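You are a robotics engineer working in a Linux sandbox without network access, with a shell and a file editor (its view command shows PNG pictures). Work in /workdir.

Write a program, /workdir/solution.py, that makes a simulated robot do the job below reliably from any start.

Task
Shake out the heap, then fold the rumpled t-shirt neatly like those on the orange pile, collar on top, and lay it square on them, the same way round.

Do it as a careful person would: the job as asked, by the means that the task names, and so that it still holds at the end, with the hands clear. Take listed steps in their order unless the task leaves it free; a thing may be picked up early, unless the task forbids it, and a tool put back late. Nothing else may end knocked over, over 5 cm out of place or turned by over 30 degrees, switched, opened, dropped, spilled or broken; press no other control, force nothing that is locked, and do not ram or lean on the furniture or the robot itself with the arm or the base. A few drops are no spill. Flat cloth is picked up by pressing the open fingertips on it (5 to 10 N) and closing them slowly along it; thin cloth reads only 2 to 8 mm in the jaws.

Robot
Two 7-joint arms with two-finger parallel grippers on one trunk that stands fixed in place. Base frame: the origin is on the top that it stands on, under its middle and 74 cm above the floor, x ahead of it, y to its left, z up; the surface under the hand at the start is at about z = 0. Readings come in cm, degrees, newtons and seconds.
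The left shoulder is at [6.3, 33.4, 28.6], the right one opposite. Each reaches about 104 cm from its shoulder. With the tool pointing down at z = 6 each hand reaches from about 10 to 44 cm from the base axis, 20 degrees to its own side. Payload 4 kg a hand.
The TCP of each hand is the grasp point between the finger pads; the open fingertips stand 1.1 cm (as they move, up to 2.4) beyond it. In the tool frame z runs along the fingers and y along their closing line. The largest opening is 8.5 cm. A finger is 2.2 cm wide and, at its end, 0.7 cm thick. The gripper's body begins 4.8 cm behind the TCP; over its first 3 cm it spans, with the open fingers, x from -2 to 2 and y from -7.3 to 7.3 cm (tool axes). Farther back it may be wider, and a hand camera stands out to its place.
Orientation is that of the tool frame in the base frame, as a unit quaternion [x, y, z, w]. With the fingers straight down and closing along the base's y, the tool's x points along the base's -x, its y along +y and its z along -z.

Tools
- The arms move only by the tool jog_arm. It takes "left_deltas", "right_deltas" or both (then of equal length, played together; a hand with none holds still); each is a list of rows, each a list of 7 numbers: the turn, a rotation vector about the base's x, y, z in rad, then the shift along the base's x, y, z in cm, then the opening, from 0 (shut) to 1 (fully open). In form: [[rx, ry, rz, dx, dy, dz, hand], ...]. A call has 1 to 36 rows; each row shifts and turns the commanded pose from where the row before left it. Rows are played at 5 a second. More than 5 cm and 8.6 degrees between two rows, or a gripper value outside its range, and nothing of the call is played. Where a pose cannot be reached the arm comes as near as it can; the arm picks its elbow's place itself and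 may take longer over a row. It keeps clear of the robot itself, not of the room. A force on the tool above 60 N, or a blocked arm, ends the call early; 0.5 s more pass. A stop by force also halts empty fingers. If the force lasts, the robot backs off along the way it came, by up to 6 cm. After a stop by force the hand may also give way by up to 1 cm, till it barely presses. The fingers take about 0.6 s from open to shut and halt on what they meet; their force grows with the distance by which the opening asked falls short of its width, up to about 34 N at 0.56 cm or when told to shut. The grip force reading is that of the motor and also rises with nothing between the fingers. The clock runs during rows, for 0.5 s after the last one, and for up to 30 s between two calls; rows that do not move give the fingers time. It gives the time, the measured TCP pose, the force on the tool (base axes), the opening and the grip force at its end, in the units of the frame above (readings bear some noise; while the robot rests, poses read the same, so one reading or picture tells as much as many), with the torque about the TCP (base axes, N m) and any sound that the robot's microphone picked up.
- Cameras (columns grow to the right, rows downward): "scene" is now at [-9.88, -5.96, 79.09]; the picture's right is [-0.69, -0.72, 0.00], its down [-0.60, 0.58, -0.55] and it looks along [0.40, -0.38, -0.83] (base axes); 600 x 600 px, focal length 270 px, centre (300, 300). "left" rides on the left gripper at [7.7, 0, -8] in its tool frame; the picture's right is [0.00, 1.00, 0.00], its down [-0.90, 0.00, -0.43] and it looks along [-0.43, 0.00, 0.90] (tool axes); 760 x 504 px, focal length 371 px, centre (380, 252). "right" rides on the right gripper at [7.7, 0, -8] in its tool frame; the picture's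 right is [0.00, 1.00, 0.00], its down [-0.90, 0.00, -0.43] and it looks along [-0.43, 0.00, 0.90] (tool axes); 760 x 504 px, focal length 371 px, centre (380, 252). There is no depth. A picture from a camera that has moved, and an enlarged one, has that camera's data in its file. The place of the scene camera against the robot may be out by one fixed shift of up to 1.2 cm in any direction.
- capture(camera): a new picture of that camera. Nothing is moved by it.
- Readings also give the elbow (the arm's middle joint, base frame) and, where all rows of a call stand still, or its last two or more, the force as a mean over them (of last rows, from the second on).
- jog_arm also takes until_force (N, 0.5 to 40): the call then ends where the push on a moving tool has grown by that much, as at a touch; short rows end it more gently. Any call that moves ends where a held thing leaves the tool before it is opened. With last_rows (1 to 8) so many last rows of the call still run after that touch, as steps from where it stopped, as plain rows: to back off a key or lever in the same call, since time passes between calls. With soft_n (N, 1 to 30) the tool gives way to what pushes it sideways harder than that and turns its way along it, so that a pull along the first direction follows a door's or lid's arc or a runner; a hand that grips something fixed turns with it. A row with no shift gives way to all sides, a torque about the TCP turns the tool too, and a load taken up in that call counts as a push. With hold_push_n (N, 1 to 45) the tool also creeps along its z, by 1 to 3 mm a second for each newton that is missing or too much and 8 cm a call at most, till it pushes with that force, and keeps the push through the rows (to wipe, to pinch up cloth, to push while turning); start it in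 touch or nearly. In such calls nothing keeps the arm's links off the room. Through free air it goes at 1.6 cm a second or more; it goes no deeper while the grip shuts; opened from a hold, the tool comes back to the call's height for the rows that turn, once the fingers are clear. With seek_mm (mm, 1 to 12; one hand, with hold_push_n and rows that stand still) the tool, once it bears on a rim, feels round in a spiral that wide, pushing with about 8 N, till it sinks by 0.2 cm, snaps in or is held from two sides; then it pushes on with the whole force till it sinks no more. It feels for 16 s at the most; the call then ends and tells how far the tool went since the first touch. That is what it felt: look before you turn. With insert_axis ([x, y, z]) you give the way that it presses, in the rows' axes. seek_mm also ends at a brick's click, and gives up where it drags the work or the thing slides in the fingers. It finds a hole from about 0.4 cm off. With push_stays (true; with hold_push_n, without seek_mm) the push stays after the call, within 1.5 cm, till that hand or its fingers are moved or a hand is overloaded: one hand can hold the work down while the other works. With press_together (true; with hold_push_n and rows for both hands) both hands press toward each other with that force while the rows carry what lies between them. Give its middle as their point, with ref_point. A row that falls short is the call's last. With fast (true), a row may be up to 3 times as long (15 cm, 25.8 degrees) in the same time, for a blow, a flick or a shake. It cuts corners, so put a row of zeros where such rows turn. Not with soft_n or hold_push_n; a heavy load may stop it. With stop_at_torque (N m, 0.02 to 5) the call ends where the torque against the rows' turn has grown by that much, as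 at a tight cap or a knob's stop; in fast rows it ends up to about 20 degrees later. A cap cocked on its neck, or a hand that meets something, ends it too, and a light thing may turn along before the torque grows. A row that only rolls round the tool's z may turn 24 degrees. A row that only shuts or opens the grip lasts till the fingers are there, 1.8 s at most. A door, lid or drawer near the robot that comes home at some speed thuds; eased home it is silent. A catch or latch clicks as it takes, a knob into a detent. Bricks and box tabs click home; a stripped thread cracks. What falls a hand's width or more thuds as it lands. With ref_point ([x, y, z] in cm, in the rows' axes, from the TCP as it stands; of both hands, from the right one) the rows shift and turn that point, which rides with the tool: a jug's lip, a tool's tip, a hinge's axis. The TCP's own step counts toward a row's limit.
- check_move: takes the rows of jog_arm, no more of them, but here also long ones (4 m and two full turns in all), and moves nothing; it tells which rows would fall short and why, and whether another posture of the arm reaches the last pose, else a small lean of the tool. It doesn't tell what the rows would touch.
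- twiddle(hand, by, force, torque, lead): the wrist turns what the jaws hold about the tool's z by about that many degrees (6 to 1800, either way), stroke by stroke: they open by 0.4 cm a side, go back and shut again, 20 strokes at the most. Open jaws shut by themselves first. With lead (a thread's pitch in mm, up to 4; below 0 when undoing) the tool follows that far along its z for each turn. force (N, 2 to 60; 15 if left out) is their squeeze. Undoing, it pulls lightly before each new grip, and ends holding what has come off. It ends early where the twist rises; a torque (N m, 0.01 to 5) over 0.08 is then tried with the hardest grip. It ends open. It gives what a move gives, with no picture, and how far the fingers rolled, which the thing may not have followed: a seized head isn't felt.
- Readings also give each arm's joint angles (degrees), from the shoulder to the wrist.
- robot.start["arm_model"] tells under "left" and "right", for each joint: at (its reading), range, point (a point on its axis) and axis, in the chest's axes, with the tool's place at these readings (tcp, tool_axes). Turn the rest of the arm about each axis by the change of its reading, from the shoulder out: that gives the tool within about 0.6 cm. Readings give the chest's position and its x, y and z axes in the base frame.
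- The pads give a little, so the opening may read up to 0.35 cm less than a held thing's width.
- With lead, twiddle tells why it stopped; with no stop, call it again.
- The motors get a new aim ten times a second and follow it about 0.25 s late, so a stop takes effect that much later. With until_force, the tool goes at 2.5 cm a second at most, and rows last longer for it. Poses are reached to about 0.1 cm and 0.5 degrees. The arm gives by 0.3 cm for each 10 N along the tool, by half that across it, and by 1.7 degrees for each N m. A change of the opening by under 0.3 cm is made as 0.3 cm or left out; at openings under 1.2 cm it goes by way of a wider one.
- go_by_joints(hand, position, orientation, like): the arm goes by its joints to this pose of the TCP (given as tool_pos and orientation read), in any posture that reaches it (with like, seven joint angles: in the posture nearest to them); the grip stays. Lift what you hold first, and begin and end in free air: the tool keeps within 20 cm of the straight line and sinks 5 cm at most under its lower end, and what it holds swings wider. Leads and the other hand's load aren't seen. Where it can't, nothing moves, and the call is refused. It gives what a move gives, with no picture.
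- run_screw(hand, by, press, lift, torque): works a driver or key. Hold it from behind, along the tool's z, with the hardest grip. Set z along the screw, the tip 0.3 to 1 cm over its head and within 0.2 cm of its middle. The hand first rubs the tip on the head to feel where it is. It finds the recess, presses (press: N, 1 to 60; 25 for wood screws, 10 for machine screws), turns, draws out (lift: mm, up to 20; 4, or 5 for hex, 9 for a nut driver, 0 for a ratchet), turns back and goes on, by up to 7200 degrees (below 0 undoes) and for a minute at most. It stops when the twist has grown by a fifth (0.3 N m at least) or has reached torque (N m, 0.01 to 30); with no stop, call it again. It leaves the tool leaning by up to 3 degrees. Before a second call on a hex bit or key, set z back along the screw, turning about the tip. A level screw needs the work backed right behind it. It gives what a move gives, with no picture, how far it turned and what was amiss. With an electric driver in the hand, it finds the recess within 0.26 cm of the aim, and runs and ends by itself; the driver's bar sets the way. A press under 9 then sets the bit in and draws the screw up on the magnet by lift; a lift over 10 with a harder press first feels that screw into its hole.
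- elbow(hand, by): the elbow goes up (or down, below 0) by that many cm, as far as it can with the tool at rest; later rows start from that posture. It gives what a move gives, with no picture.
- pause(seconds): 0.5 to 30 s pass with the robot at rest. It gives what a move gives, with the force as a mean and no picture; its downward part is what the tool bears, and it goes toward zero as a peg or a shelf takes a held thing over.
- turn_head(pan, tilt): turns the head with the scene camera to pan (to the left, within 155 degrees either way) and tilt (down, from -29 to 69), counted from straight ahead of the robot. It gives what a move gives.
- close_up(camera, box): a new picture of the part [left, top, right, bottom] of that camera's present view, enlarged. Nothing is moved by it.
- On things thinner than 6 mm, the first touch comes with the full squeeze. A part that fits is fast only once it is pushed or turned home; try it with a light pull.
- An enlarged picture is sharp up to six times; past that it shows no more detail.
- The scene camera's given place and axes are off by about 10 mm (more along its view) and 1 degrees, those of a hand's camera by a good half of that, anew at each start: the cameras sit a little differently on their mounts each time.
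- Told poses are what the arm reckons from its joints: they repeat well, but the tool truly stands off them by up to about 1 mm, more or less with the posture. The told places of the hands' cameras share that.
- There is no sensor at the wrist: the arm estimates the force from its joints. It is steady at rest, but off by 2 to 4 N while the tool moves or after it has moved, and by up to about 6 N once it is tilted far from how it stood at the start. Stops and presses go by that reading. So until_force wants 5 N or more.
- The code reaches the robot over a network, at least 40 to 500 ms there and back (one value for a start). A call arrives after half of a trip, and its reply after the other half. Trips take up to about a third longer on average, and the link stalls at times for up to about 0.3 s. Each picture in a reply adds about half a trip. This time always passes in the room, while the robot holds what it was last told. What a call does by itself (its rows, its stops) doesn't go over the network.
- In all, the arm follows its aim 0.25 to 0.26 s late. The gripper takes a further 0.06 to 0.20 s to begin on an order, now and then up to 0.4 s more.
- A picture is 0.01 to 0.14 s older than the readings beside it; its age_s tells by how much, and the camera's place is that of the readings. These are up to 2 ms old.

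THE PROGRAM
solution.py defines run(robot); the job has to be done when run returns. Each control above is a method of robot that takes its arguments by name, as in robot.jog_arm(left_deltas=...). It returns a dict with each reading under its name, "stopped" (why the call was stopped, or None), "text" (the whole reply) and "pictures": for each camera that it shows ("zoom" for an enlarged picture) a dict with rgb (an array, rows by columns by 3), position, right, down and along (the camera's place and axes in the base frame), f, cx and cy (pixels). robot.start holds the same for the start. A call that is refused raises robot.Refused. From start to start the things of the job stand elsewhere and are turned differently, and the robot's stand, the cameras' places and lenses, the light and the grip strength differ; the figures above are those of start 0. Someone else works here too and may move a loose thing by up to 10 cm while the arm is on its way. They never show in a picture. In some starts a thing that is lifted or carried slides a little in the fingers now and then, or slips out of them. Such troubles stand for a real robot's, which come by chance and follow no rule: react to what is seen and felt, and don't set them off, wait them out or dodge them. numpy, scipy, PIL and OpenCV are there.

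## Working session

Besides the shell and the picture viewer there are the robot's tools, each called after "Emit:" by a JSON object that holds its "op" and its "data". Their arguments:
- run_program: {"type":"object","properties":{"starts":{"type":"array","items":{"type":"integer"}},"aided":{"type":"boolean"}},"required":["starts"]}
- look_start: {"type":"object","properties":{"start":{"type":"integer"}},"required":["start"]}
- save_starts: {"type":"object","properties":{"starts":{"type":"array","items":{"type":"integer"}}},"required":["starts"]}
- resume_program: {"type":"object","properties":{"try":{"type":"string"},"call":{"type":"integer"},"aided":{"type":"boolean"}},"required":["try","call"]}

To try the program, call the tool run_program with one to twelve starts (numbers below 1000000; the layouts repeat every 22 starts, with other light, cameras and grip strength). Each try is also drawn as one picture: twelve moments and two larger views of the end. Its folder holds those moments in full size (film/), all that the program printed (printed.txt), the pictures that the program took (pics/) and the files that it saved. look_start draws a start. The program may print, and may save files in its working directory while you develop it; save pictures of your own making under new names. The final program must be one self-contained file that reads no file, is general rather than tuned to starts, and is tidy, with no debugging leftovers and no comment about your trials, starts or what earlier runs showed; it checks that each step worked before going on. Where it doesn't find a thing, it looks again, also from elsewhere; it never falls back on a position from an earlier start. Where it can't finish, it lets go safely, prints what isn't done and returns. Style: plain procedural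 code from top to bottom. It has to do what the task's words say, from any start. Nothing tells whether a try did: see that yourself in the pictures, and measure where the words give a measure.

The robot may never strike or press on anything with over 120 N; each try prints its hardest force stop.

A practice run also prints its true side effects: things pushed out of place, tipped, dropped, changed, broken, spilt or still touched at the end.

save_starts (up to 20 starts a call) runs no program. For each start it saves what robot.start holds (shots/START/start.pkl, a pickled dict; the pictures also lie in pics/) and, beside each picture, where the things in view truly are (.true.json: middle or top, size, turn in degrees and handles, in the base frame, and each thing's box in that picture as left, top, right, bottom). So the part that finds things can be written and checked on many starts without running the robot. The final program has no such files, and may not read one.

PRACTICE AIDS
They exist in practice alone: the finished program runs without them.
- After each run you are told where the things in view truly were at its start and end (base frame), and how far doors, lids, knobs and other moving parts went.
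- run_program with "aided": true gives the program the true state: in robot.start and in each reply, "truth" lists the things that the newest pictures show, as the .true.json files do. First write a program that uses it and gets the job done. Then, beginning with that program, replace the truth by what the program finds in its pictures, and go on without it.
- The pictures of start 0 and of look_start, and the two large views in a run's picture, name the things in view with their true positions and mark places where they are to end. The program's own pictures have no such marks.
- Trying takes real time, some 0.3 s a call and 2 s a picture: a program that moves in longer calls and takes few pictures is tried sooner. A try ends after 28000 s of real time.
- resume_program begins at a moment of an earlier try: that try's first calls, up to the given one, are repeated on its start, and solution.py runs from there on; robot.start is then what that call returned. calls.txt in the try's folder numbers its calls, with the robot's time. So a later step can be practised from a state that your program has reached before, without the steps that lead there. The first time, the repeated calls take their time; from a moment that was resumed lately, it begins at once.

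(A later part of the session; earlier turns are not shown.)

```bash
cd /workdir; cat src/40_moves.py src/50_looking.py
```

```text
# ---------------------------------------------------------------- moving

def measured_pose(hand, near_yaw):
    pose = poses_of(known.reading[hand + "_tool_pos"], Rotation.from_quat(known.reading[hand + "_orientation"]),
                    min(known.reading[hand + "_width"], FULL_OPENING))[0]
    pose[3] = near_yaw + wrap(pose[3] - near_yaw)
    return pose


def joints_now(hand):
    return np.array(known.reading[hand + "_joint angles"])


def fingertips(hand):
    pose = known.pose[hand]
    return 2 * pose[:3] - hand_point(pose)[0]


def rows_through(paths, step=4.8, turn=8.0):
    """The hands' paths, cut into equal numbers of poses a row apart."""
    counts = 1
    for path in paths.values():
        turns = tool_turn(np.vstack([path[:1], between(path, 8)]))
        turned = 8 * np.degrees((turns[1:] * turns[:-1].inv()).magnitude()).reshape(-1, 8).max(1)
        counts = np.maximum(counts, np.maximum(length(np.diff(path[:, :3], axis=0)) / step, turned / turn))
    counts = np.ceil(counts - 1e-6).astype(int)
    return {h: np.vstack([path[:1]] + [between(path[i:i + 2], n) for i, n in enumerate(counts)])
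            for h, path in paths.items()}


def from_here(paths):
    return {h: np.vstack([known.pose[h], path]) for h, path in paths.items()}


def foreseen(hand, starts, poses):
    """The joint angles at each of the poses (first axis) for each start, as the elbow drifts on the way."""
    joints = [np.atleast_2d(starts)]
    for pose in between(poses, 2):
        joints.append(stepped(hand, joints[-1], pose))
    return np.array(joints[::2])


def foreseen_room(hand, starts, rows):
    """The room that the arm will have at each row, for each of its starting postures, and its joint angles."""
    other, joints = OTHER[hand], foreseen(hand, starts, rows[hand])
    beside = present_shape(other)
    if other in rows:
        beside = arm_shape(other, rows[other], foreseen(other, joints_now(other), rows[other])[:, 0])[0]
    return np.array([clearance(hand, rows[hand], beside, joints[:, k]) for k in range(joints.shape[1])]), joints


def swing_room(hand, posture):
    """The room that the arm has while its joints go straight to the posture."""
    joints = between([joints_now(hand), posture], 12)
    places, turns = chain(hand, joints)[2:]
    poses = poses_of(places, Rotation.from_matrix(turns), known.pose[hand][6])
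    strayed = length(places - known.pose[hand][:3]).max()
    return min(clearance(hand, poses, present_shape(OTHER[hand]), joints).min(), places[:, 2].min() - 5,
               (20 if known.pose[hand][6] else 6) - strayed)


@remembered
def other_postures(hand, *all_joints):
    """The postures into which the arm can swing from these joint angles, with its tool staying about where it is."""
    return [posture for posture in postures(hand, known.pose[hand]) if swing_room(hand, posture) > 1]


def plan_postures(paths):
    """(cost, postures) from which the arms keep clearest along the paths, and end with elbows up and wrists not turned over."""
    count = len(next(iter(paths.values())))
    rows = rows_through(from_here({**paths, **{h: [known.pose[h]] * count for h in HANDS if h not in paths}}))
    total, chosen = 0, {}
    for hand in rows:
        starts = np.vstack([joints_now(hand), *other_postures(hand, *(tuple(joints_now(h)) for h in HANDS))])
        room, joints = foreseen_room(hand, starts, rows)
        cost = strain(room[:, 1:]).max(1) + 0.05 * np.maximum(abs(joints[[0, -1], :, 2]) - 45, 0).sum(0)
        cost += 25 * ((joints[-1, :, 5] < 0) & (abs(joints[-1, :, 4]) > 90))
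        cost[1:] += 2.5 + 0.01 * abs(starts[1:, 2])
        total += cost.min()
        if cost.argmin():
            chosen[hand] = starts[cost.argmin()]
    return total, chosen


def ready_elbows(paths):
    """In free air: give each arm its best posture for the paths. True if they keep clear then."""
    for hand, posture in plan_postures(paths)[1].items():
        pose = known.pose[hand]
        log('   reset',hand,joints_now(hand),'->',posture)
        try:
            known.reading = known.robot.go_by_joints(hand=hand, position=pose[:3].tolist(), like=posture.tolist(),
                                                     orientation=tool_turn(pose).as_quat()[0].tolist())
        except known.robot.Refused as e:
            log('   refused',e)
            continue
        pose[:6] = measured_pose(hand, pose[3])[:6]
    rows = rows_through(from_here(paths))
    return not any(len(tight_rows(foreseen_room(h, joints_now(h), rows)[0][0])) for h in paths)


def tight_rows(room):
    return np.flatnonzero(room < min(-0.3, room[0] - 0.4))


def safe_rows(rows):
    """How many rows can be played before an arm comes too near the room. Elbows are raised where that helps."""
    count = len(next(iter(rows.values()))) - 1
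    for hand in rows:
        for last_try in (False, True):
            room, joints = foreseen_room(hand, joints_now(hand), rows)
            tight = tight_rows(room[0])
            if not len(tight) or abs(joints[tight[0], 0, 2]) < 30:
                break
            if tight[0] > 4:
                count = min(count, tight[0] - 3)
            if tight[0] > 4 or last_try or abs(joints[0, 0, 2]) < 25:
                break
            log('   raise',hand,tight)
            known.reading = known.robot.elbow(hand=hand, by=15)
        count = min([count, *(tight_rows(room_clearance(arm_shape(hand, rows[hand], joints[:, 0])[0])) - 1)])
    if count < 1:
        raise Failed("an arm would come too near something")
    return int(count)


def play(paths, step=4.8, checked=False, **options):
    """Play the hands' lists of poses together, in rows of at most step cm. True if they were carried out.

    Unless the paths have been checked for room already, that is done here.
    """
    rows = rows_through(from_here(paths), step, 24.0 if options.get("fast") else 8.0)
    while len(next(iter(rows.values()))) > 1:
        ahead, deltas = {h: poses[:37] for h, poses in rows.items()}, {}
        count = len(next(iter(ahead.values()))) - 1 if checked else safe_rows(ahead)
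        for hand, poses in rows.items():
            turns = tool_turn(poses[:count + 1])
            deltas[hand + "_deltas"] = np.c_[(turns[1:] * turns[:-1].inv()).as_rotvec(),
                                             np.diff(poses[:count + 1, :3], axis=0),
                                             np.clip(poses[1:count + 1, 6] / FULL_OPENING, 0, 1)].tolist()
            rows[hand], known.pose[hand] = poses[count:], poses[count].copy()
        try:
            known.reading = known.robot.jog_arm(**deltas, **options)
        except known.robot.Refused as why:
            known.pose.update({h: poses[0].copy() for h, poses in ahead.items()})
            raise Failed(f"a move was refused ({why})")
        for hand in paths:
            known.pose[hand][:6] = measured_pose(hand, known.pose[hand][3])[:6]
        if known.reading["stopped"] or "out of reach" in known.reading["text"]:
            return False
    return True


def duration(paths):
    """About how many rows the paths (poses along the last axis but one) take."""
    legs = np.diff(paths, axis=-2)
    return np.maximum(length(legs[..., :3]) / 4.8, length(legs[..., 3:6]) / 8).sum(-1)


def detours(hand, goal, count):
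    """The straight way to the goal and random ways round, each through two poses in between."""
    rng, start, shoulder = np.random.default_rng(count), known.pose[hand], known.shoulder[hand][:2]
    ways = np.tile(start + np.array([[0], [1 / 3], [2 / 3], [1]]) * (goal - start), (count, 1, 1))
    size = np.linspace(0, 1, count)[:, None, None]
    part = np.sort(rng.random((count, 2, 1)), 1)
    ways[1:, 1:3, 3:6] = (start + part * (goal - start))[1:, :, 3:6]
    ends = np.array([start[:2], goal[:2]]) - shoulder
    ways[1::2, 1:3, :2] = shoulder + np.linspace(*length(ends), 4)[1:3, None] * unit(np.linspace(*angle(ends), 4)[1:3])
    ways[:, 1:3, :3] += size * (rng.normal(0, 11, (count, 1, 3)) + rng.normal(0, 5, (count, 2, 3)))
    ways[:, 1:3, 4:6] += size * rng.normal(0, 14, (count, 1, 2))
    ways[:, 1:3, 2] = np.maximum(ways[:, 1:3, 2], min(start[2], goal[2]))
    return ways


def clear_ways(goals):
    """Clear ways for the hands to go to their goals together, the quickest first."""
    first, last = (path_clearance({h: [end[h]] * 2 for h in goals}) for end in (known.pose, goals))
    for count, room_wanted in ((1, 1.5), (40, 1.5), (250, 1.5), (8, -99)):
        needed = np.interp(np.arange(21), [0, 7, 13, 20], np.minimum([first - 0.3, 9, 9, max(last - 0.3, -1)], room_wanted))
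        ways = {h: detours(h, goals[h], count) for h in goals}
        dense = {h: between(ways[h], 7).reshape(-1, 7) for h in goals}
        room = np.min([clearance(h, dense[h], other_shape(h, dense)).reshape(count, -1) for h in goals], 0)
        for k in np.argsort(np.max([duration(w) for w in ways.values()], 0)):
            if (room[k] > needed).all() and (k or count < 10):
                yield {h: ways[h][k, 1 if k else 3:] for h in goals}


def cheapest(plans, good_enough):
    """The plan that costs least (its first item), trying no more once one is good enough."""
    best = (np.inf,)
    for plan in plans:
        best = min(best, plan, key=lambda option: option[0])
        if best[0] < good_enough:
            break
    return best


def went(goals):
    """Bring hands to their goal poses through free air: together if they can, else one after the other. True if so."""
    least = sum(strain(clearance(h, goals[h], other_shape(h, goals)))[0] for h in goals)
    plan = cheapest(((plan_postures(way)[0] + 0.3 * k, way) for k, way in enumerate(islice(clear_ways(goals), 12))), least + 12)
    if plan[0] < np.inf and ready_elbows(plan[1]):
        if not play(plan[1]):
            raise Missed("a hand was held up on its way")
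        return True
    for hand in HANDS if len(goals) == 2 else ():
        if path_clearance({hand: [goals[hand]] * 2}) > 0 and went({hand: goals[hand]}):
            return went({OTHER[hand]: goals[OTHER[hand]]})
    return False


def travel(*options):
    """Bring hands to the first of the sets of goals to which there is a clear way."""
    if any(went(goals) for goals in options):
        return
    log('! straighten')
    for hand in HANDS:
        higher = {hand: [changed(known.pose[hand], 14 * UP)]}
        if known.pose[hand][6] and known.pose[hand][2] < 25 and path_clearance(from_here(higher)) > 0:
            play(higher)
        if abs(joints_now(hand)[2]) > 25:
            known.reading = known.robot.elbow(hand=hand, by=15)
    if not any(went(goals) for goals in options):
        raise Missed("no clear way for the hands")


def best_poses(poses, cost, count=4):
    """The few poses that cost least and differ from each other."""
    best, cost = [], cost.copy()
    for _ in range(count):
        best.append(poses[cost.argmin()])
        cost[duration(np.stack([0 * poses + best[-1], poses], 1)) < 4] = np.inf
    return best


def begin(robot):
    """Note the robot's shoulders and where its hands are."""
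    known.robot, known.reading = robot, robot.start
    known.chest = np.array(robot.start["chest position"])
    known.model = model = {h: {k: np.array(v) for k, v in robot.start["arm_model"][h].items()} for h in HANDS}
    known.shoulder = {h: known.chest + [*model[h]["point"][0][:2], model[h]["point"][1][2]] for h in HANDS}
    known.pose, known.pile = {}, None
    for hand in HANDS:
        heading = angle(robot.start[hand + "_tool_pos"] - known.shoulder[hand])
        known.pose[hand] = measured_pose(hand, heading + joints_now(hand)[6] * model[hand]["axis"][6][2])
    known.mount = {camera: np.zeros(6) for camera in ("scene",) + HANDS}


# ---------------------------------------------------------------- looking

PIXEL = 0.25  # cm, in plan views
CAMERA_PLACE = np.array([7.7, 0.0, -8.0])
CAMERA_SIGHT = np.array([-0.2, 0.0, 0.98])  # the middle of what the fingers leave free of a hand camera's view


def with_robot(pic, camera):
    """The picture with a mask of what the robot may hide in it."""
    balls = [between([[0, 0, 0, 6], [0, 0, 6, 6], [-1, 0, 26, 5.5], [-4, 0, 34, 3], [-11, 0, 56, 3]], 8)]
    for hand in HANDS:
        shape = np.c_[present_shape(hand)[0], RADII]
        own = len(HAND_BALLS) if hand == camera else 0
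        links = np.vstack([shape[[-8, -7, -4, -1]], [*at(shape[-1], 3), 5.0]])
        balls += [shape[own:len(HAND_BALLS)], between(links[2:] if own else links, 8)]
    balls = np.vstack(balls)
    depth = (balls[:, :3] - pic["position"]) @ pic["along"]
    balls, depth = balls[depth > balls[:, 3] + 2], depth[depth > balls[:, 3] + 2]
    rim = normed(np.cross(balls[:, None, :3] - pic["position"], at(unit(np.arange(0, 360, 20)), 0) @ [
        pic["right"], pic["down"], pic["along"]]))
    mask = np.zeros(pic["rgb"].shape[:2], np.uint8)
    for outline in project(pic, balls[:, None, :3] + (balls[:, None, 3:] + 0.4) * rim):
        cv2.fillConvexPoly(mask, np.clip(outline, -8000, 8000).astype(np.int32), 1)
    if camera != "scene":
        half = known.pose[camera][6] / 2
        to_camera = np.array([[0, 1, 0], [-0.903, 0, -0.43], [-0.43, 0, 0.903]]) * 1.0
        for side in (1, -1):
            finger = [[x, side * y, z] for x in (-1.6, 1.6) for y, z in
                      ((half - 0.5, 3), (half + 1.5, 3), (half + 3.5, -2), (8, -5), (0, -5), (half - 0.5, -3.5))]
            seen = (finger - CAMERA_PLACE) @ to_camera.T
            outline = [pic["cx"], pic["cy"]] + pic["f"] * seen[:, :2] / seen[:, 2:]
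            cv2.fillConvexPoly(mask, cv2.convexHull(outline.astype(np.int32)), 1)
    return dict(pic, robot=(mask > 0) & (redness(pic["rgb"]) < 0.3))


def take_picture(camera, points=None):
    """A new picture; of the scene camera, the part that holds the points can be had enlarged."""
    if points is None:
        pic = known.robot.capture(camera=camera)["pictures"][camera]
    else:
        pixels = project(known.scene, points)
        middle, size = (pixels.min(0) + pixels.max(0)) / 2, min(np.ptp(pixels, axis=0).max() / 2 + 4, 299)
        middle = np.clip(middle, size, 600 - size)
        box = [int(v) for v in (*(middle - size), *(middle + size))]
        pic = known.robot.close_up(camera=camera, box=box)["pictures"]["zoom"]
    return with_robot(corrected(pic, known.mount[camera]), camera)


def square(middle, size, step=PIXEL):
    steps = np.arange(-size / 2, size / 2, step)
    return np.stack(np.meshgrid(steps, steps), -1) + np.asarray(middle)[:2]


def view_of(pic, points):
    """What the picture shows at a grid of points: the colours, and what is seen and what is cloth."""
    pixels = project(pic, points)
    seen = sample((~pic["robot"]).astype(np.uint8), pixels) > 0
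    return SimpleNamespace(rgb=sample(pic["rgb"], pixels), seen=seen, pic=pic, xy=points[..., :2], z=points[0, 0, 2],
                           cloth=seen & (sample(redness(pic["rgb"]), pixels) > 0.33))


def plan_view(pic, middle, size, z):
    """The picture as seen from straight above at the height z."""
    return view_of(pic, at(square(middle, size), z))


def disc(radius):
    size = 2 * int(round(radius / PIXEL)) + 1
    return cv2.getStructuringElement(cv2.MORPH_ELLIPSE, (size, size))


def blobs(mask, least=15):
    """The mask's patches of at least so many square cm, holes filled, the largest first."""
    mask = cv2.morphologyEx(mask.astype(np.uint8), cv2.MORPH_CLOSE, disc(0.5))
    outlines = sorted(cv2.findContours(mask, cv2.RETR_EXTERNAL, cv2.CHAIN_APPROX_NONE)[0], key=cv2.contourArea)
    return [cv2.drawContours(np.zeros_like(mask), [o], 0, 1, -1) > 0
            for o in outlines[::-1] if cv2.contourArea(o) * PIXEL ** 2 >= least]


def viewing_poses(hand, target, distance, goals, not_yaws=(), slant=0.06):
    """Poses from which the hand's camera sees the target; slant is the cost of a degree off straight down."""
    heading = angle(target[:2] - known.shoulder[hand][:2])
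    poses = np.array([[0, 0, 0, heading + roll, *lean, FULL_OPENING] for roll in range(-150, 151, 20)
                      for lean in LEANS[length(LEANS) < 60]])
    axes = tool_turn(poses).as_matrix()
    sight = axes @ CAMERA_SIGHT
    poses[:, :3] = target - distance * sight - axes @ CAMERA_PLACE
    other = other_shape(hand, goals)
    cost = (strain(clearance(hand, poses, other) - 1) + slant * np.degrees(np.arccos(-sight[:, 2]))
            + 0.1 * duration(np.stack([0 * poses + known.pose[hand], poses], 1)))
    for yaw in not_yaws:
        cost += 0.2 * np.maximum(70 - abs(wrap(poses[:, 3] - yaw)), 0)
    return best_poses(poses, cost)


def aim_head(target):
    d = np.asarray(target) - known.scene["position"]
    known.reading = known.robot.turn_head(pan=float(angle(d)),
                                          tilt=float(min(angle([length(d[:2]), -d[2]]), 65)))
    known.scene = take_picture("scene")


def scene_picture(points):
    """An enlarged picture of the points from the scene camera, which turns to them if it has to."""
    if normed(points.mean(0) - known.scene["position"]) @ known.scene["along"] < 0.9:
        aim_head(points.mean(0))
    return take_picture("scene", points)


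def survey():
    """Find the walls and set the cameras right against each other. Gives the pictures that were taken."""
    shots = [(camera, with_robot(pic, camera)) for camera, pic in known.robot.start["pictures"].items()]
    known.scene = dict(shots)["scene"]
    known.room = find_corner([pic for _, pic in shots])
    yaws = {h: [known.pose[h][3]] for h in HANDS}
    for along in (20, 35):
        options = {}
        for hand in HANDS:
            side = wall_distances(known.shoulder[hand])[1] > wall_distances(known.shoulder[OTHER[hand]])[1]
            target = wall_foot(known.room, 0, along + 30.0 * side, -16.0)
            options[hand] = viewing_poses(hand, target, 45, {h: o[0] for h, o in options.items()}, yaws[hand], 0.02)
        travel(*(dict(zip(options, poses)) for poses in zip(*options.values())))
        yaws = {h: yaws[h] + [known.pose[h][3]] for h in HANDS}
        shots += [(hand, take_picture(hand)) for hand in HANDS]
        aim_head(at((wall_foot(known.room, 0, 0.0)[:2] * (0.7 if along == 20 else 0.25) + [10, 0]), 0))
        shots.append(("scene", known.scene))
    known.room, known.mount = calibrate(shots, known.room)
    known.scene = corrected(known.scene, known.mount["scene"])
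    return [corrected(pic, known.mount[camera]) for camera, pic in shots]
```

```bash
cd /workdir; cat src/60_table.py src/70_grips.py
```

```text
# ---------------------------------------------------------------- the pile and the free table

def common_view(pics, middle, size, z):
    """The plan view in which cloth is only what every picture that sees the place shows as cloth."""
    views = [plan_view(pic, middle, size, z) for pic in pics]
    seen = np.sum([view.seen for view in views], 0)
    cloth = np.sum([view.cloth for view in views], 0)
    back, end = wall_distances(views[0].xy)
    on_table = (back > 0) & (end > 0) & (back < TABLE_WIDTH + 5)
    return SimpleNamespace(xy=views[0].xy, seen=seen > 0, cloth=on_table & (cloth > 0.8 * seen))


def solid(mask):
    return np.any(blobs(mask) + [mask], 0)


def printed(view, blob):
    """The white print within a patch of cloth."""
    inner = cv2.erode(blob.astype(np.uint8), disc(1.0)) > 0
    return inner & view.seen & (redness(view.rgb) < 0.3) & (view.rgb.mean(2) > np.median(view.rgb[blob].mean(1)))


def box_of(view, blob):
    """The frame (x along the longer sides) and the size of the box round a patch, and how well it fills it."""
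    blob = cv2.morphologyEx(blob.astype(np.uint8), cv2.MORPH_OPEN, disc(1.0)) > 0
    middle, size, turn = cv2.minAreaRect(view.xy[blob].astype(np.float32))
    frame = np.array([*middle, turn + 90 * (size[1] > size[0])])
    return frame, np.array(sorted(size)[::-1]), blob.sum() * PIXEL ** 2 / np.prod(size)


def table_room(xy):
    """How far points are from the table's edges, from what stands on it and from what that hides of it."""
    xy, eye = np.asarray(xy)[..., :2], known.scene["position"]
    back, end = wall_distances(xy)
    rooms = [back, end, TABLE_WIDTH - back, known.room[2] + 32 - end, xy[..., 0] + 2, pile_distance(xy)]
    for post in [known.chest, *known.shoulder.values()]:
        shadow = (post[:2] - eye[:2]) * post[2] / (eye[2] - post[2])
        along = np.clip((xy - post[:2]) @ shadow / (shadow @ shadow), 0, 1)
        rooms.append(length(xy - post[:2] - along[..., None] * shadow) - 5.5)
    return np.minimum.reduce(rooms)


def map_reach():
    """For each hand, the most room that it can have with its fingertips at each point of a grid over the table."""
    grid = np.stack(np.meshgrid(np.arange(-20, 92, 4.0), np.arange(-88, 92, 4.0), np.arange(0, 80, 20.0),
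                                indexing="ij"), -1)
    back, end = wall_distances(grid)
    known.reach = {}
    for hand in HANDS:
        near = (np.minimum(back, end) > -3) & (back < TABLE_WIDTH + 15) & (length(grid - known.shoulder[hand]) < 95)
        points = grid[near]
        heading = angle(points - known.shoulder[hand])
        best = np.full(len(points), -6.0)
        for tilt, way in [(0, 0)] + [(t, w) for t in (25, 50, 75) for w in (0, -50, 50, -100, 100, 180)]:
            for roll in (0, -70, 70, -140, 140):
                rows = np.flatnonzero((best < 4 - 0.025 * tilt) & (tilt < 30 + 1.5 * points[:, 2]))
                poses = np.c_[points[rows], heading[rows] + roll, tilt * unit(heading[rows] + way), 0 * rows]
                poses[:, :3] = hand_point(poses)
                best[rows] = np.maximum(best[rows], np.minimum(clearance(hand, poses), 4.5) - 0.025 * tilt)
        known.reach[hand] = np.full(grid.shape[:3], -6.0)
        known.reach[hand][near] = best


def reach_cost(hand, points):
    cells = (np.asarray(points) - [-20, -88, 0]) / [4, 4, 20]
    return strain(map_coordinates(known.reach[hand], np.moveaxis(cells, -1, 0), order=1, mode="nearest") - 0.5)


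def pair_cost(left, right):
    """The cost of the two hands running through these points: for their reach, and for coming near each other."""
    part = np.array([1.0, 0.75, 0.5])[:, None]
    arms = [known.shoulder[h][:2] + part * (p[..., None, :2] - known.shoulder[h][:2]) for h, p in zip(HANDS, (left, right))]
    gap = length(arms[0][..., :, None, :] - arms[1][..., None, :, :]).min((-1, -2))
    crossing = 0.15 * np.maximum(20 - gap, 0) ** 2 + 0.2 * np.maximum(right[..., 1] - left[..., 1] + 2, 0) ** 2
    return (reach_cost("left", left).max(-1) + reach_cost("right", right).max(-1) + crossing.max(-1)
            + brushing_cost(left, right))


def covered(outline):
    """Points a few cm apart that cover the polygon."""
    outline = np.array(outline, float)
    rim = np.vstack([between([a, b], int(length(b - a) / 6) + 1) for a, b in zip(outline, np.roll(outline, -1, 0))])
    return np.vstack([rim] + [rim.mean(0) + part * (rim[::n] - rim.mean(0)) for part, n in ((0.7, 2), (0.35, 4))])


def crowding_cost(points, margin):
    """The cost of cloth lying at the points with less than the margin round it; most of all, on the pile."""
    room, from_pile = table_room(points), pile_distance(points).min(-1)
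    return (0.25 * np.maximum(margin - room.min(-1), 0) ** 2 + np.maximum(-room, 0).sum(-1) - 0.05 * room.min(-1)
            + 2 * np.maximum(3 - from_pile, 0) ** 2 + 20 * np.maximum(-from_pile, 0))


def best_frames(lying, reach, count=1, margin=3.0, apart=5.0):
    """(cost, frame) of the best places for a motion that leaves cloth within the outline; reach gives its own cost."""
    lying = np.asarray(lying, float)
    spots = np.stack(np.meshgrid(np.arange(-20, 90, 2.0), np.arange(-80, 80, 2.0)), -1).reshape(-1, 2)
    spots = spots[table_room(spots) > 4]
    frames = np.c_[np.repeat(spots, 36, 0), np.tile(np.arange(0, 360, 10), len(spots))]
    frames[:, :2] = placed(-lying.mean(0, keepdims=True), frames)[:, 0]
    room = table_room(placed(lying, frames)).min(1)
    frames = frames[room > min(room.max(), margin) - 9]
    cost = reach(frames)
    kept = np.argsort(cost + crowding_cost(placed(lying, frames), margin))[:4000]
    frames, cost = frames[kept], cost[kept] + crowding_cost(placed(covered(lying), frames[kept]), margin)
    middles, best = placed(lying.mean(0, keepdims=True), frames)[:, 0], []
    for _ in range(count):
        k = cost.argmin()
        best.append((cost[k], frames[k]))
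        cost[length(middles - middles[k]) + abs(wrap(frames[:, 2] - frames[k, 2])) / 4 < apart] = np.inf
    return best


def refined(cost_of, cost, frame, middle):
    """(cost, frame) after shifting the frame and turning it about the middle in small steps, as long as that pays."""
    steps = [*at(1.5 * unit(np.arange(0, 360, 60)), 0), 4 * UP, -4 * UP]
    for _ in range(40):
        for step in steps:
            tried = frame + step
            tried[:2] += placed([middle], frame)[0] + step[:2] - placed([middle], tried)[0]
            tried_cost = cost_of(tried)
            if tried_cost < cost - 1:
                cost, frame, steps = tried_cost, tried, sorted(steps, key=lambda other: -other @ step)
                break
        else:
            break
    return cost, frame


def resting_poses(hand, beside, spots=()):
    """Poses well clear of the other arm at the poses beside, which hide few of the spots."""
    poses = np.array([[*at(known.shoulder[hand][:2] + out * unit(heading), z), heading + roll, *(tilt * unit(heading)),
                       PINCH_OPENING]
                      for out, z, tilt in ((30, 22, 0), (40, 22, 0), (34, 36, 0), (52, 45, 45), (24, 42, 0), (50, 72, 75))
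                      for heading in range(-100, 101, 10) for roll in (-80, 0, 80)])
    room = np.min([clearance(hand, poses, other) for other in arm_shape(OTHER[hand], beside)[0]], 0)
    cost = strain(room - 1) + 0.15 * duration(np.stack([0 * poses + known.pose[hand], poses], 1))
    cost += 0.1 * np.maximum(20 - SIGNS[hand] * poses[:, 1], 0)
    if len(spots):
        balls = arm_shape(hand, poses)[0] - known.scene["position"]
        along = balls @ normed(spots - known.scene["position"]).T
        cost += 120 * (length(balls)[..., None] ** 2 - along ** 2 < (RADII[:, None] + 1) ** 2).any(1).mean(1)
    return best_poses(poses, cost)


def make_way(hand, path):
    """Take the other hand, if it is free, out of the way of this hand's path."""
    other, path = OTHER[hand], np.vstack([path[0], between(path, 2)])
    beside = clearance(hand, path, present_shape(other))
    if known.pose[other][6] and (beside < np.minimum(clearance(hand, path), 6)).any():
        travel(*({other: pose} for pose in resting_poses(other, np.vstack([known.pose[hand], path]))))


def look_down(target, size, z, hands=HANDS, distance=42):
    """A plan view round the target from whichever of the free hands can look down on it best."""
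    target = at(target, z)
    hand = min(hands, key=lambda h: reach_cost(h, target[None] + 30 * UP)[0] + 0.05 * length(target - known.pose[h][:3]))
    other, asides = OTHER[hand], [{}]
    if other in hands and length(known.pose[other][:2] - target[:2]) < 0.5 * size + 10:
        above = [[*at(target, 30), angle(target - known.shoulder[hand]), 0, 0, FULL_OPENING]]
        asides = [{other: pose} for pose in resting_poses(other, above)[:3]] + asides
    travel(*({**aside, hand: pose} for aside in asides for pose in viewing_poses(hand, target, distance, aside)[:5 - len(asides)]))
    return plan_view(take_picture(hand), target, size, z)


def stand_back(middle, radius):
    """Take both arms out of the scene camera's sight of the table round the middle."""
    spots = at(middle[:2] + covered(radius * unit(np.arange(0, 360, 45))), 0)
    spots = spots[table_room(spots) > 0]
    rights = resting_poses("right", [[36, 55, 22, 35, 0, 0, 0]], spots)
    lefts = resting_poses("left", rights[0], spots)
    travel(*({"left": left, "right": right} for left, right in zip(lefts, rights)))


def watch(middle, size, z):
    """A plan view round the middle from the scene camera, with both arms out of its sight."""
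    stand_back(middle, 0.4 * size)
    return plan_view(scene_picture(at(middle[:2] + 0.5 * size * unit(np.arange(0, 360, 30)), z)), middle, size, z)


def print_height(pics, middle):
    """The height at which the pictures agree best on what lies round the middle."""
    heights, agreement = np.arange(0.6, 10, 0.2), []
    for z in heights:
        views = [plan_view(pic, middle, 14, z) for pic in pics]
        greys = [redness(view.rgb).ravel() for view in views if view.seen.mean() > 0.9]
        agreement.append(np.corrcoef(greys).mean() if len(greys) > 1 else 0)
    return heights[np.argmax(agreement)]


def measured_pile(view, heap):
    """Note the pile's frame (x toward its collar), size and face from a plan view of its top. True if it is seen."""
    own = length(view.xy - view.xy.mean((0, 1))) < length(view.xy - heap) + 4
    found = blobs(cv2.morphologyEx(solid(view.cloth & own).astype(np.uint8), cv2.MORPH_OPEN, disc(3)), 250)
    if not found or not printed(view, found[0]).any() or box_of(view, found[0])[2] < 0.85:
        return False
    known.pile, known.pile_size, _ = box_of(view, found[0])
    if within(view.xy[printed(view, found[0])], known.pile)[:, 0].mean() > 0:
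        known.pile[2] += 180
    known.pile_face = face(view.pic, view.z, known.pile)
    log('! pile at',known.pile,known.pile_size,round(100*_),known.pile_top); dbg(view,'pile',found[0])
    return True


def face(pic, z, frame, size=18):
    """How orange the picture is on a square at the height z round the frame's origin, in the frame's axes."""
    pixels = project(pic, at(placed(square((0, 0), size), frame), z))
    return cv2.GaussianBlur(sample(redness(pic["rgb"]), pixels), (0, 0), 0.4 / PIXEL)


def find_face(pic, z, wanted, near):
    """(likeness, frame) of the place near the frame that looks most like the wanted face."""
    image, matches = face(pic, z, near, 64), []
    for turn in range(-30, 31):
        turned = sample(image, (placed(square((0, 0), 42), [0, 0, turn]) + 32) / PIXEL)
        _, likeness, _, cell = cv2.minMaxLoc(cv2.matchTemplate(turned, wanted, cv2.TM_CCOEFF_NORMED))
        frame = near + [0, 0, turn]
        matches.append((likeness, np.array([*placed([PIXEL * np.array(cell) - 12], frame)[0], frame[2]])))
    return max(matches, key=lambda match: match[0])


def follow_pile(pic, least=0.0):
    """Note where the pile is now, if it has moved by at least so many cm. False if its top is not seen."""
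    likeness, frame = find_face(pic, known.pile_top, known.pile_face, known.pile)
    moved = length((frame - known.pile) / [1, 1, 4])
    log('! pile' if moved>1.5 and likeness>0.75 or not least else 'pile',round(100*likeness),within(frame[:2],known.pile),frame[2]-known.pile[2])
    if likeness > 0.75 and moved >= least:
        known.pile = frame
        for places in (stacking_hand, first_fold_places, spread_places) if moved > 2.5 else ():
            places.cache_clear()
    return likeness > 0.75


def find_pile_and_heap(pics):
    """Tell the pile from the heap, measure the pile from above, and note the heap's middle. Looks about as needed."""
    for along in (20.0, 45.0, 70.0, 30.0):
        view = common_view(pics, (30, 0), 170, 3.0)
        cores = blobs(cv2.morphologyEx(solid(view.cloth).astype(np.uint8), cv2.MORPH_OPEN, disc(4)), 120)[:2]
        if len(cores) == 2:
            cores.sort(key=lambda blob: -box_of(view, blob)[2] * blob.sum() ** 0.25)
            middles = [view.xy[blob].mean(0) for blob in cores]
            for pile, known.shirt in (middles, middles[::-1]):
                pics = [look_down(pile, 44, 4.0).pic] + pics
                known.pile_top = print_height(pics, pile)
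                if measured_pile(plan_view(pics[0], pile, 44, known.pile_top), known.shirt):
                    return
        pics = [look_down(wall_foot(known.room, 0, along, -40.0), 60, 0, distance=50).pic] + pics
    raise Failed("the pile and the heap were not both found")

# ---------------------------------------------------------------- gripping and carrying cloth

INSET = 3.3  # cm from the cloth's edge to where the fingers meet in a pinch
CARRY = 6  # the number of points from a pinch to where the cloth hangs


def holds(hand):
    return known.pose[hand][6] == 0 and known.reading[hand + "_width"] > 0.1


def approach(paths, poses):
    """Bring the hands over the poses, with their elbows ready for the paths."""
    above = {}
    for hand, pose in poses.items():
        shifts = at(np.vstack([[0, 0], 4 * unit(np.arange(0, 360, 45))]), 8)
        options = changed(np.tile(pose, (len(shifts), 1)), shifts)
        beside = other_shape(hand, {**poses, **above}) if len(poses) == 2 else None
        above[hand] = options[np.argmin(strain(clearance(hand, options, beside)) + 0.3 * length(shifts[:, :2]))]
        if len(poses) == 1:
            make_way(hand, np.vstack([above[hand], paths[hand]]))
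    travel(above)
    ready_elbows(paths)


def release(hands, onward=(0, 0)):
    """Open the fingers, brush the held bit of cloth on by that much (for all hands or each), and take them out of it."""
    options = []
    for part, rise in ((1, 0.3), (1, 3), (0.5, 0.3), (0.5, 3), (0, 0.3), (0, 3)) if hands else ():
        paths = {}
        for hand, brush in zip(hands, np.broadcast_to(onward, (len(hands), 2))):
            _, across, along = tool_turn(known.pose[hand]).as_matrix()[0].T
            pose = changed(known.pose[hand], abs(across[2]) * PINCH_OPENING / 2 * UP, PINCH_OPENING)
            brushed = changed(pose, part * at(brush, 0))
            paths[hand] = [pose, pose, brushed, changed(brushed, 7 * normed(rise * UP - along))]
        rows = rows_through(from_here(paths))
        options.append((min(0.5, *(foreseen_room(h, joints_now(h), rows)[0][0, 1:].min() for h in hands)), paths))
        if options[-1][0] == 0.5:
            break
    if options:
        play(max(options, key=lambda option: option[0])[1], 3.5, checked=True)


def pinch(paths, outward, thickness=0.1):
    """Press the open fingertips on the cloth at the start of the paths and close them slowly along it.

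    The inner finger stays where it is. The outer one, lower by the pressed cloth's thickness, sweeps the cloth in
    to it. If a hand comes up empty, all let go again.
    """
    tipped = np.r_[0, 0, 0, 0, -np.degrees(thickness / PINCH_OPENING) * unit(outward), 0]
    paths = {h: np.vstack([path[0] + tipped, path[1:]]) for h, path in paths.items()}
    for path in paths.values():
        path[0, :3] = hand_point(path[0])[0] + path[0, :3] - hand_point(path[0] - tipped)[0]
    poses = {h: opened(paths[h][0], outward)[0] for h in paths}
    approach(paths, poses)
    play({h: [changed(poses[h], (z + thickness) * UP) for z in (3.5, 0.5)] for h in paths})
    parts = np.r_[0, 0, 0, 0, np.linspace(0, 1, 8), 1, 1]
    play({h: [changed(known.pose[h], k * at(paths[h][0, :2] - poses[h][:2], 0), (1 - k) * PINCH_OPENING)
              for k in parts] for h in paths}, hold_push_n=8)
    log('PINCH',[known.reading[h+'_width'] for h in paths])
    if not all(holds(hand) and known.reading[hand + "_width"] < 2.2 for hand in paths):
        snap('missed',25)
        release(paths)
        raise Missed("the fingers did not shut on cloth")


def follow(paths, step=4.8, **options):
    """Play the paths of hands that hold cloth."""
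    done = play({h: changed(path, opening=0) for h, path in paths.items()}, step, **options)
    if not all(holds(hand) for hand in paths):
        raise Failed("the shirt slipped from the fingers")
    if not done and known.reading["stopped"]:
        raise Failed("a hand was held up with the shirt in it")


def settle(hands):
    follow({h: [known.pose[h]] * 4 for h in hands})


def shake(hands, times=1):
    """Shake the hanging shirt with quick strokes down and up."""
    follow({h: [changed(known.pose[h], -drop * UP) for drop in (11, 11, 0, 0) * times] for h in hands}, 14, fast=True)


def stretch(most):
    """Draw the hands apart, step by step, until the cloth between them is taut. Gives the span that it has then."""
    least_pull = 2.0
    while True:
        apart = fingertips("left") - fingertips("right")
        pull = np.subtract(known.reading["right_force"], known.reading["left_force"]) @ normed(apart) / 2
        log('  stretch',round(length(apart),1),round(pull,1))
        if pull > least_pull + 2.5:
            return length(apart) - 3
        least_pull = np.clip(pull, 0, least_pull)
        wider = {h: [changed(known.pose[h], 1.3 * sign * normed(apart))] * 2 for h, sign in SIGNS.items()}
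        wider = {h: path[:1] for h, path in wider.items() if path_clearance({h: path}) > 0}
        if length(apart) > most - 1.3 or not wider:
            return length(apart)
        follow(wider)
        if length(fingertips("left") - fingertips("right")) < length(apart) + 0.5:
            return length(apart)


def plan_carry(starts, ends, outward=None, slack=15, turn=None):
    """(cost, paths) to lift cloth at the starts, carry it to the first of the ends, and go on through the others."""
    here, there = np.array(list(starts.values())), np.array([ends[h][0] for h in starts])
    if turn is None:
        before, after = (wrap(angle(p["left"] - p["right"]) - 90) for p in (starts, {h: ends[h][0] for h in ends}))
        turn = after - before
    spin = Rotation.from_rotvec(np.radians(turn) * UP)
    parts, rises = np.array([0, 0, 0, 0.3, 0.65, 1]), np.array([0, 0.15, 0.55, 0.9, 1, 1])
    offsets = here - here.mean(0), spin.inv().apply(there - there.mean(0))
    points = np.array([here.mean(0) + k * (there - here).mean(0)
                       + Rotation.from_rotvec(np.radians(k[0] * turn) * UP).apply((1 - k) * offsets[0] + k * offsets[1])
                       for k in np.c_[parts, parts, rises]])
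    turns, bow = np.r_[parts, np.ones(len(next(iter(ends.values()))) - 1)] * turn, np.array([[0, 0, 0.3, 1, 1, 0]]).T
    return cheapest((plan_strokes({h: np.vstack([points[:, i] + bow * bulge, ends[h][1:]]) for i, h in enumerate(starts)},
                                  outward, slack, turns) for bulge in ([0, 0, 0], [7, 0, 0], [0, 0, -5], [14, 0, -3], [-7, 0, 0])), 45)


def carry(paths, step=4.8):
    """Lift the cloth along the first part of the paths. Gives the rest of them."""
    for start, end in ((1, 3), (3, CARRY)):
        follow({h: path[start:end] for h, path in paths.items()}, step)
        ready_elbows({h: path[end - 1:] for h, path in paths.items()})
    return {h: path[CARRY - 1:] for h, path in paths.items()}
```

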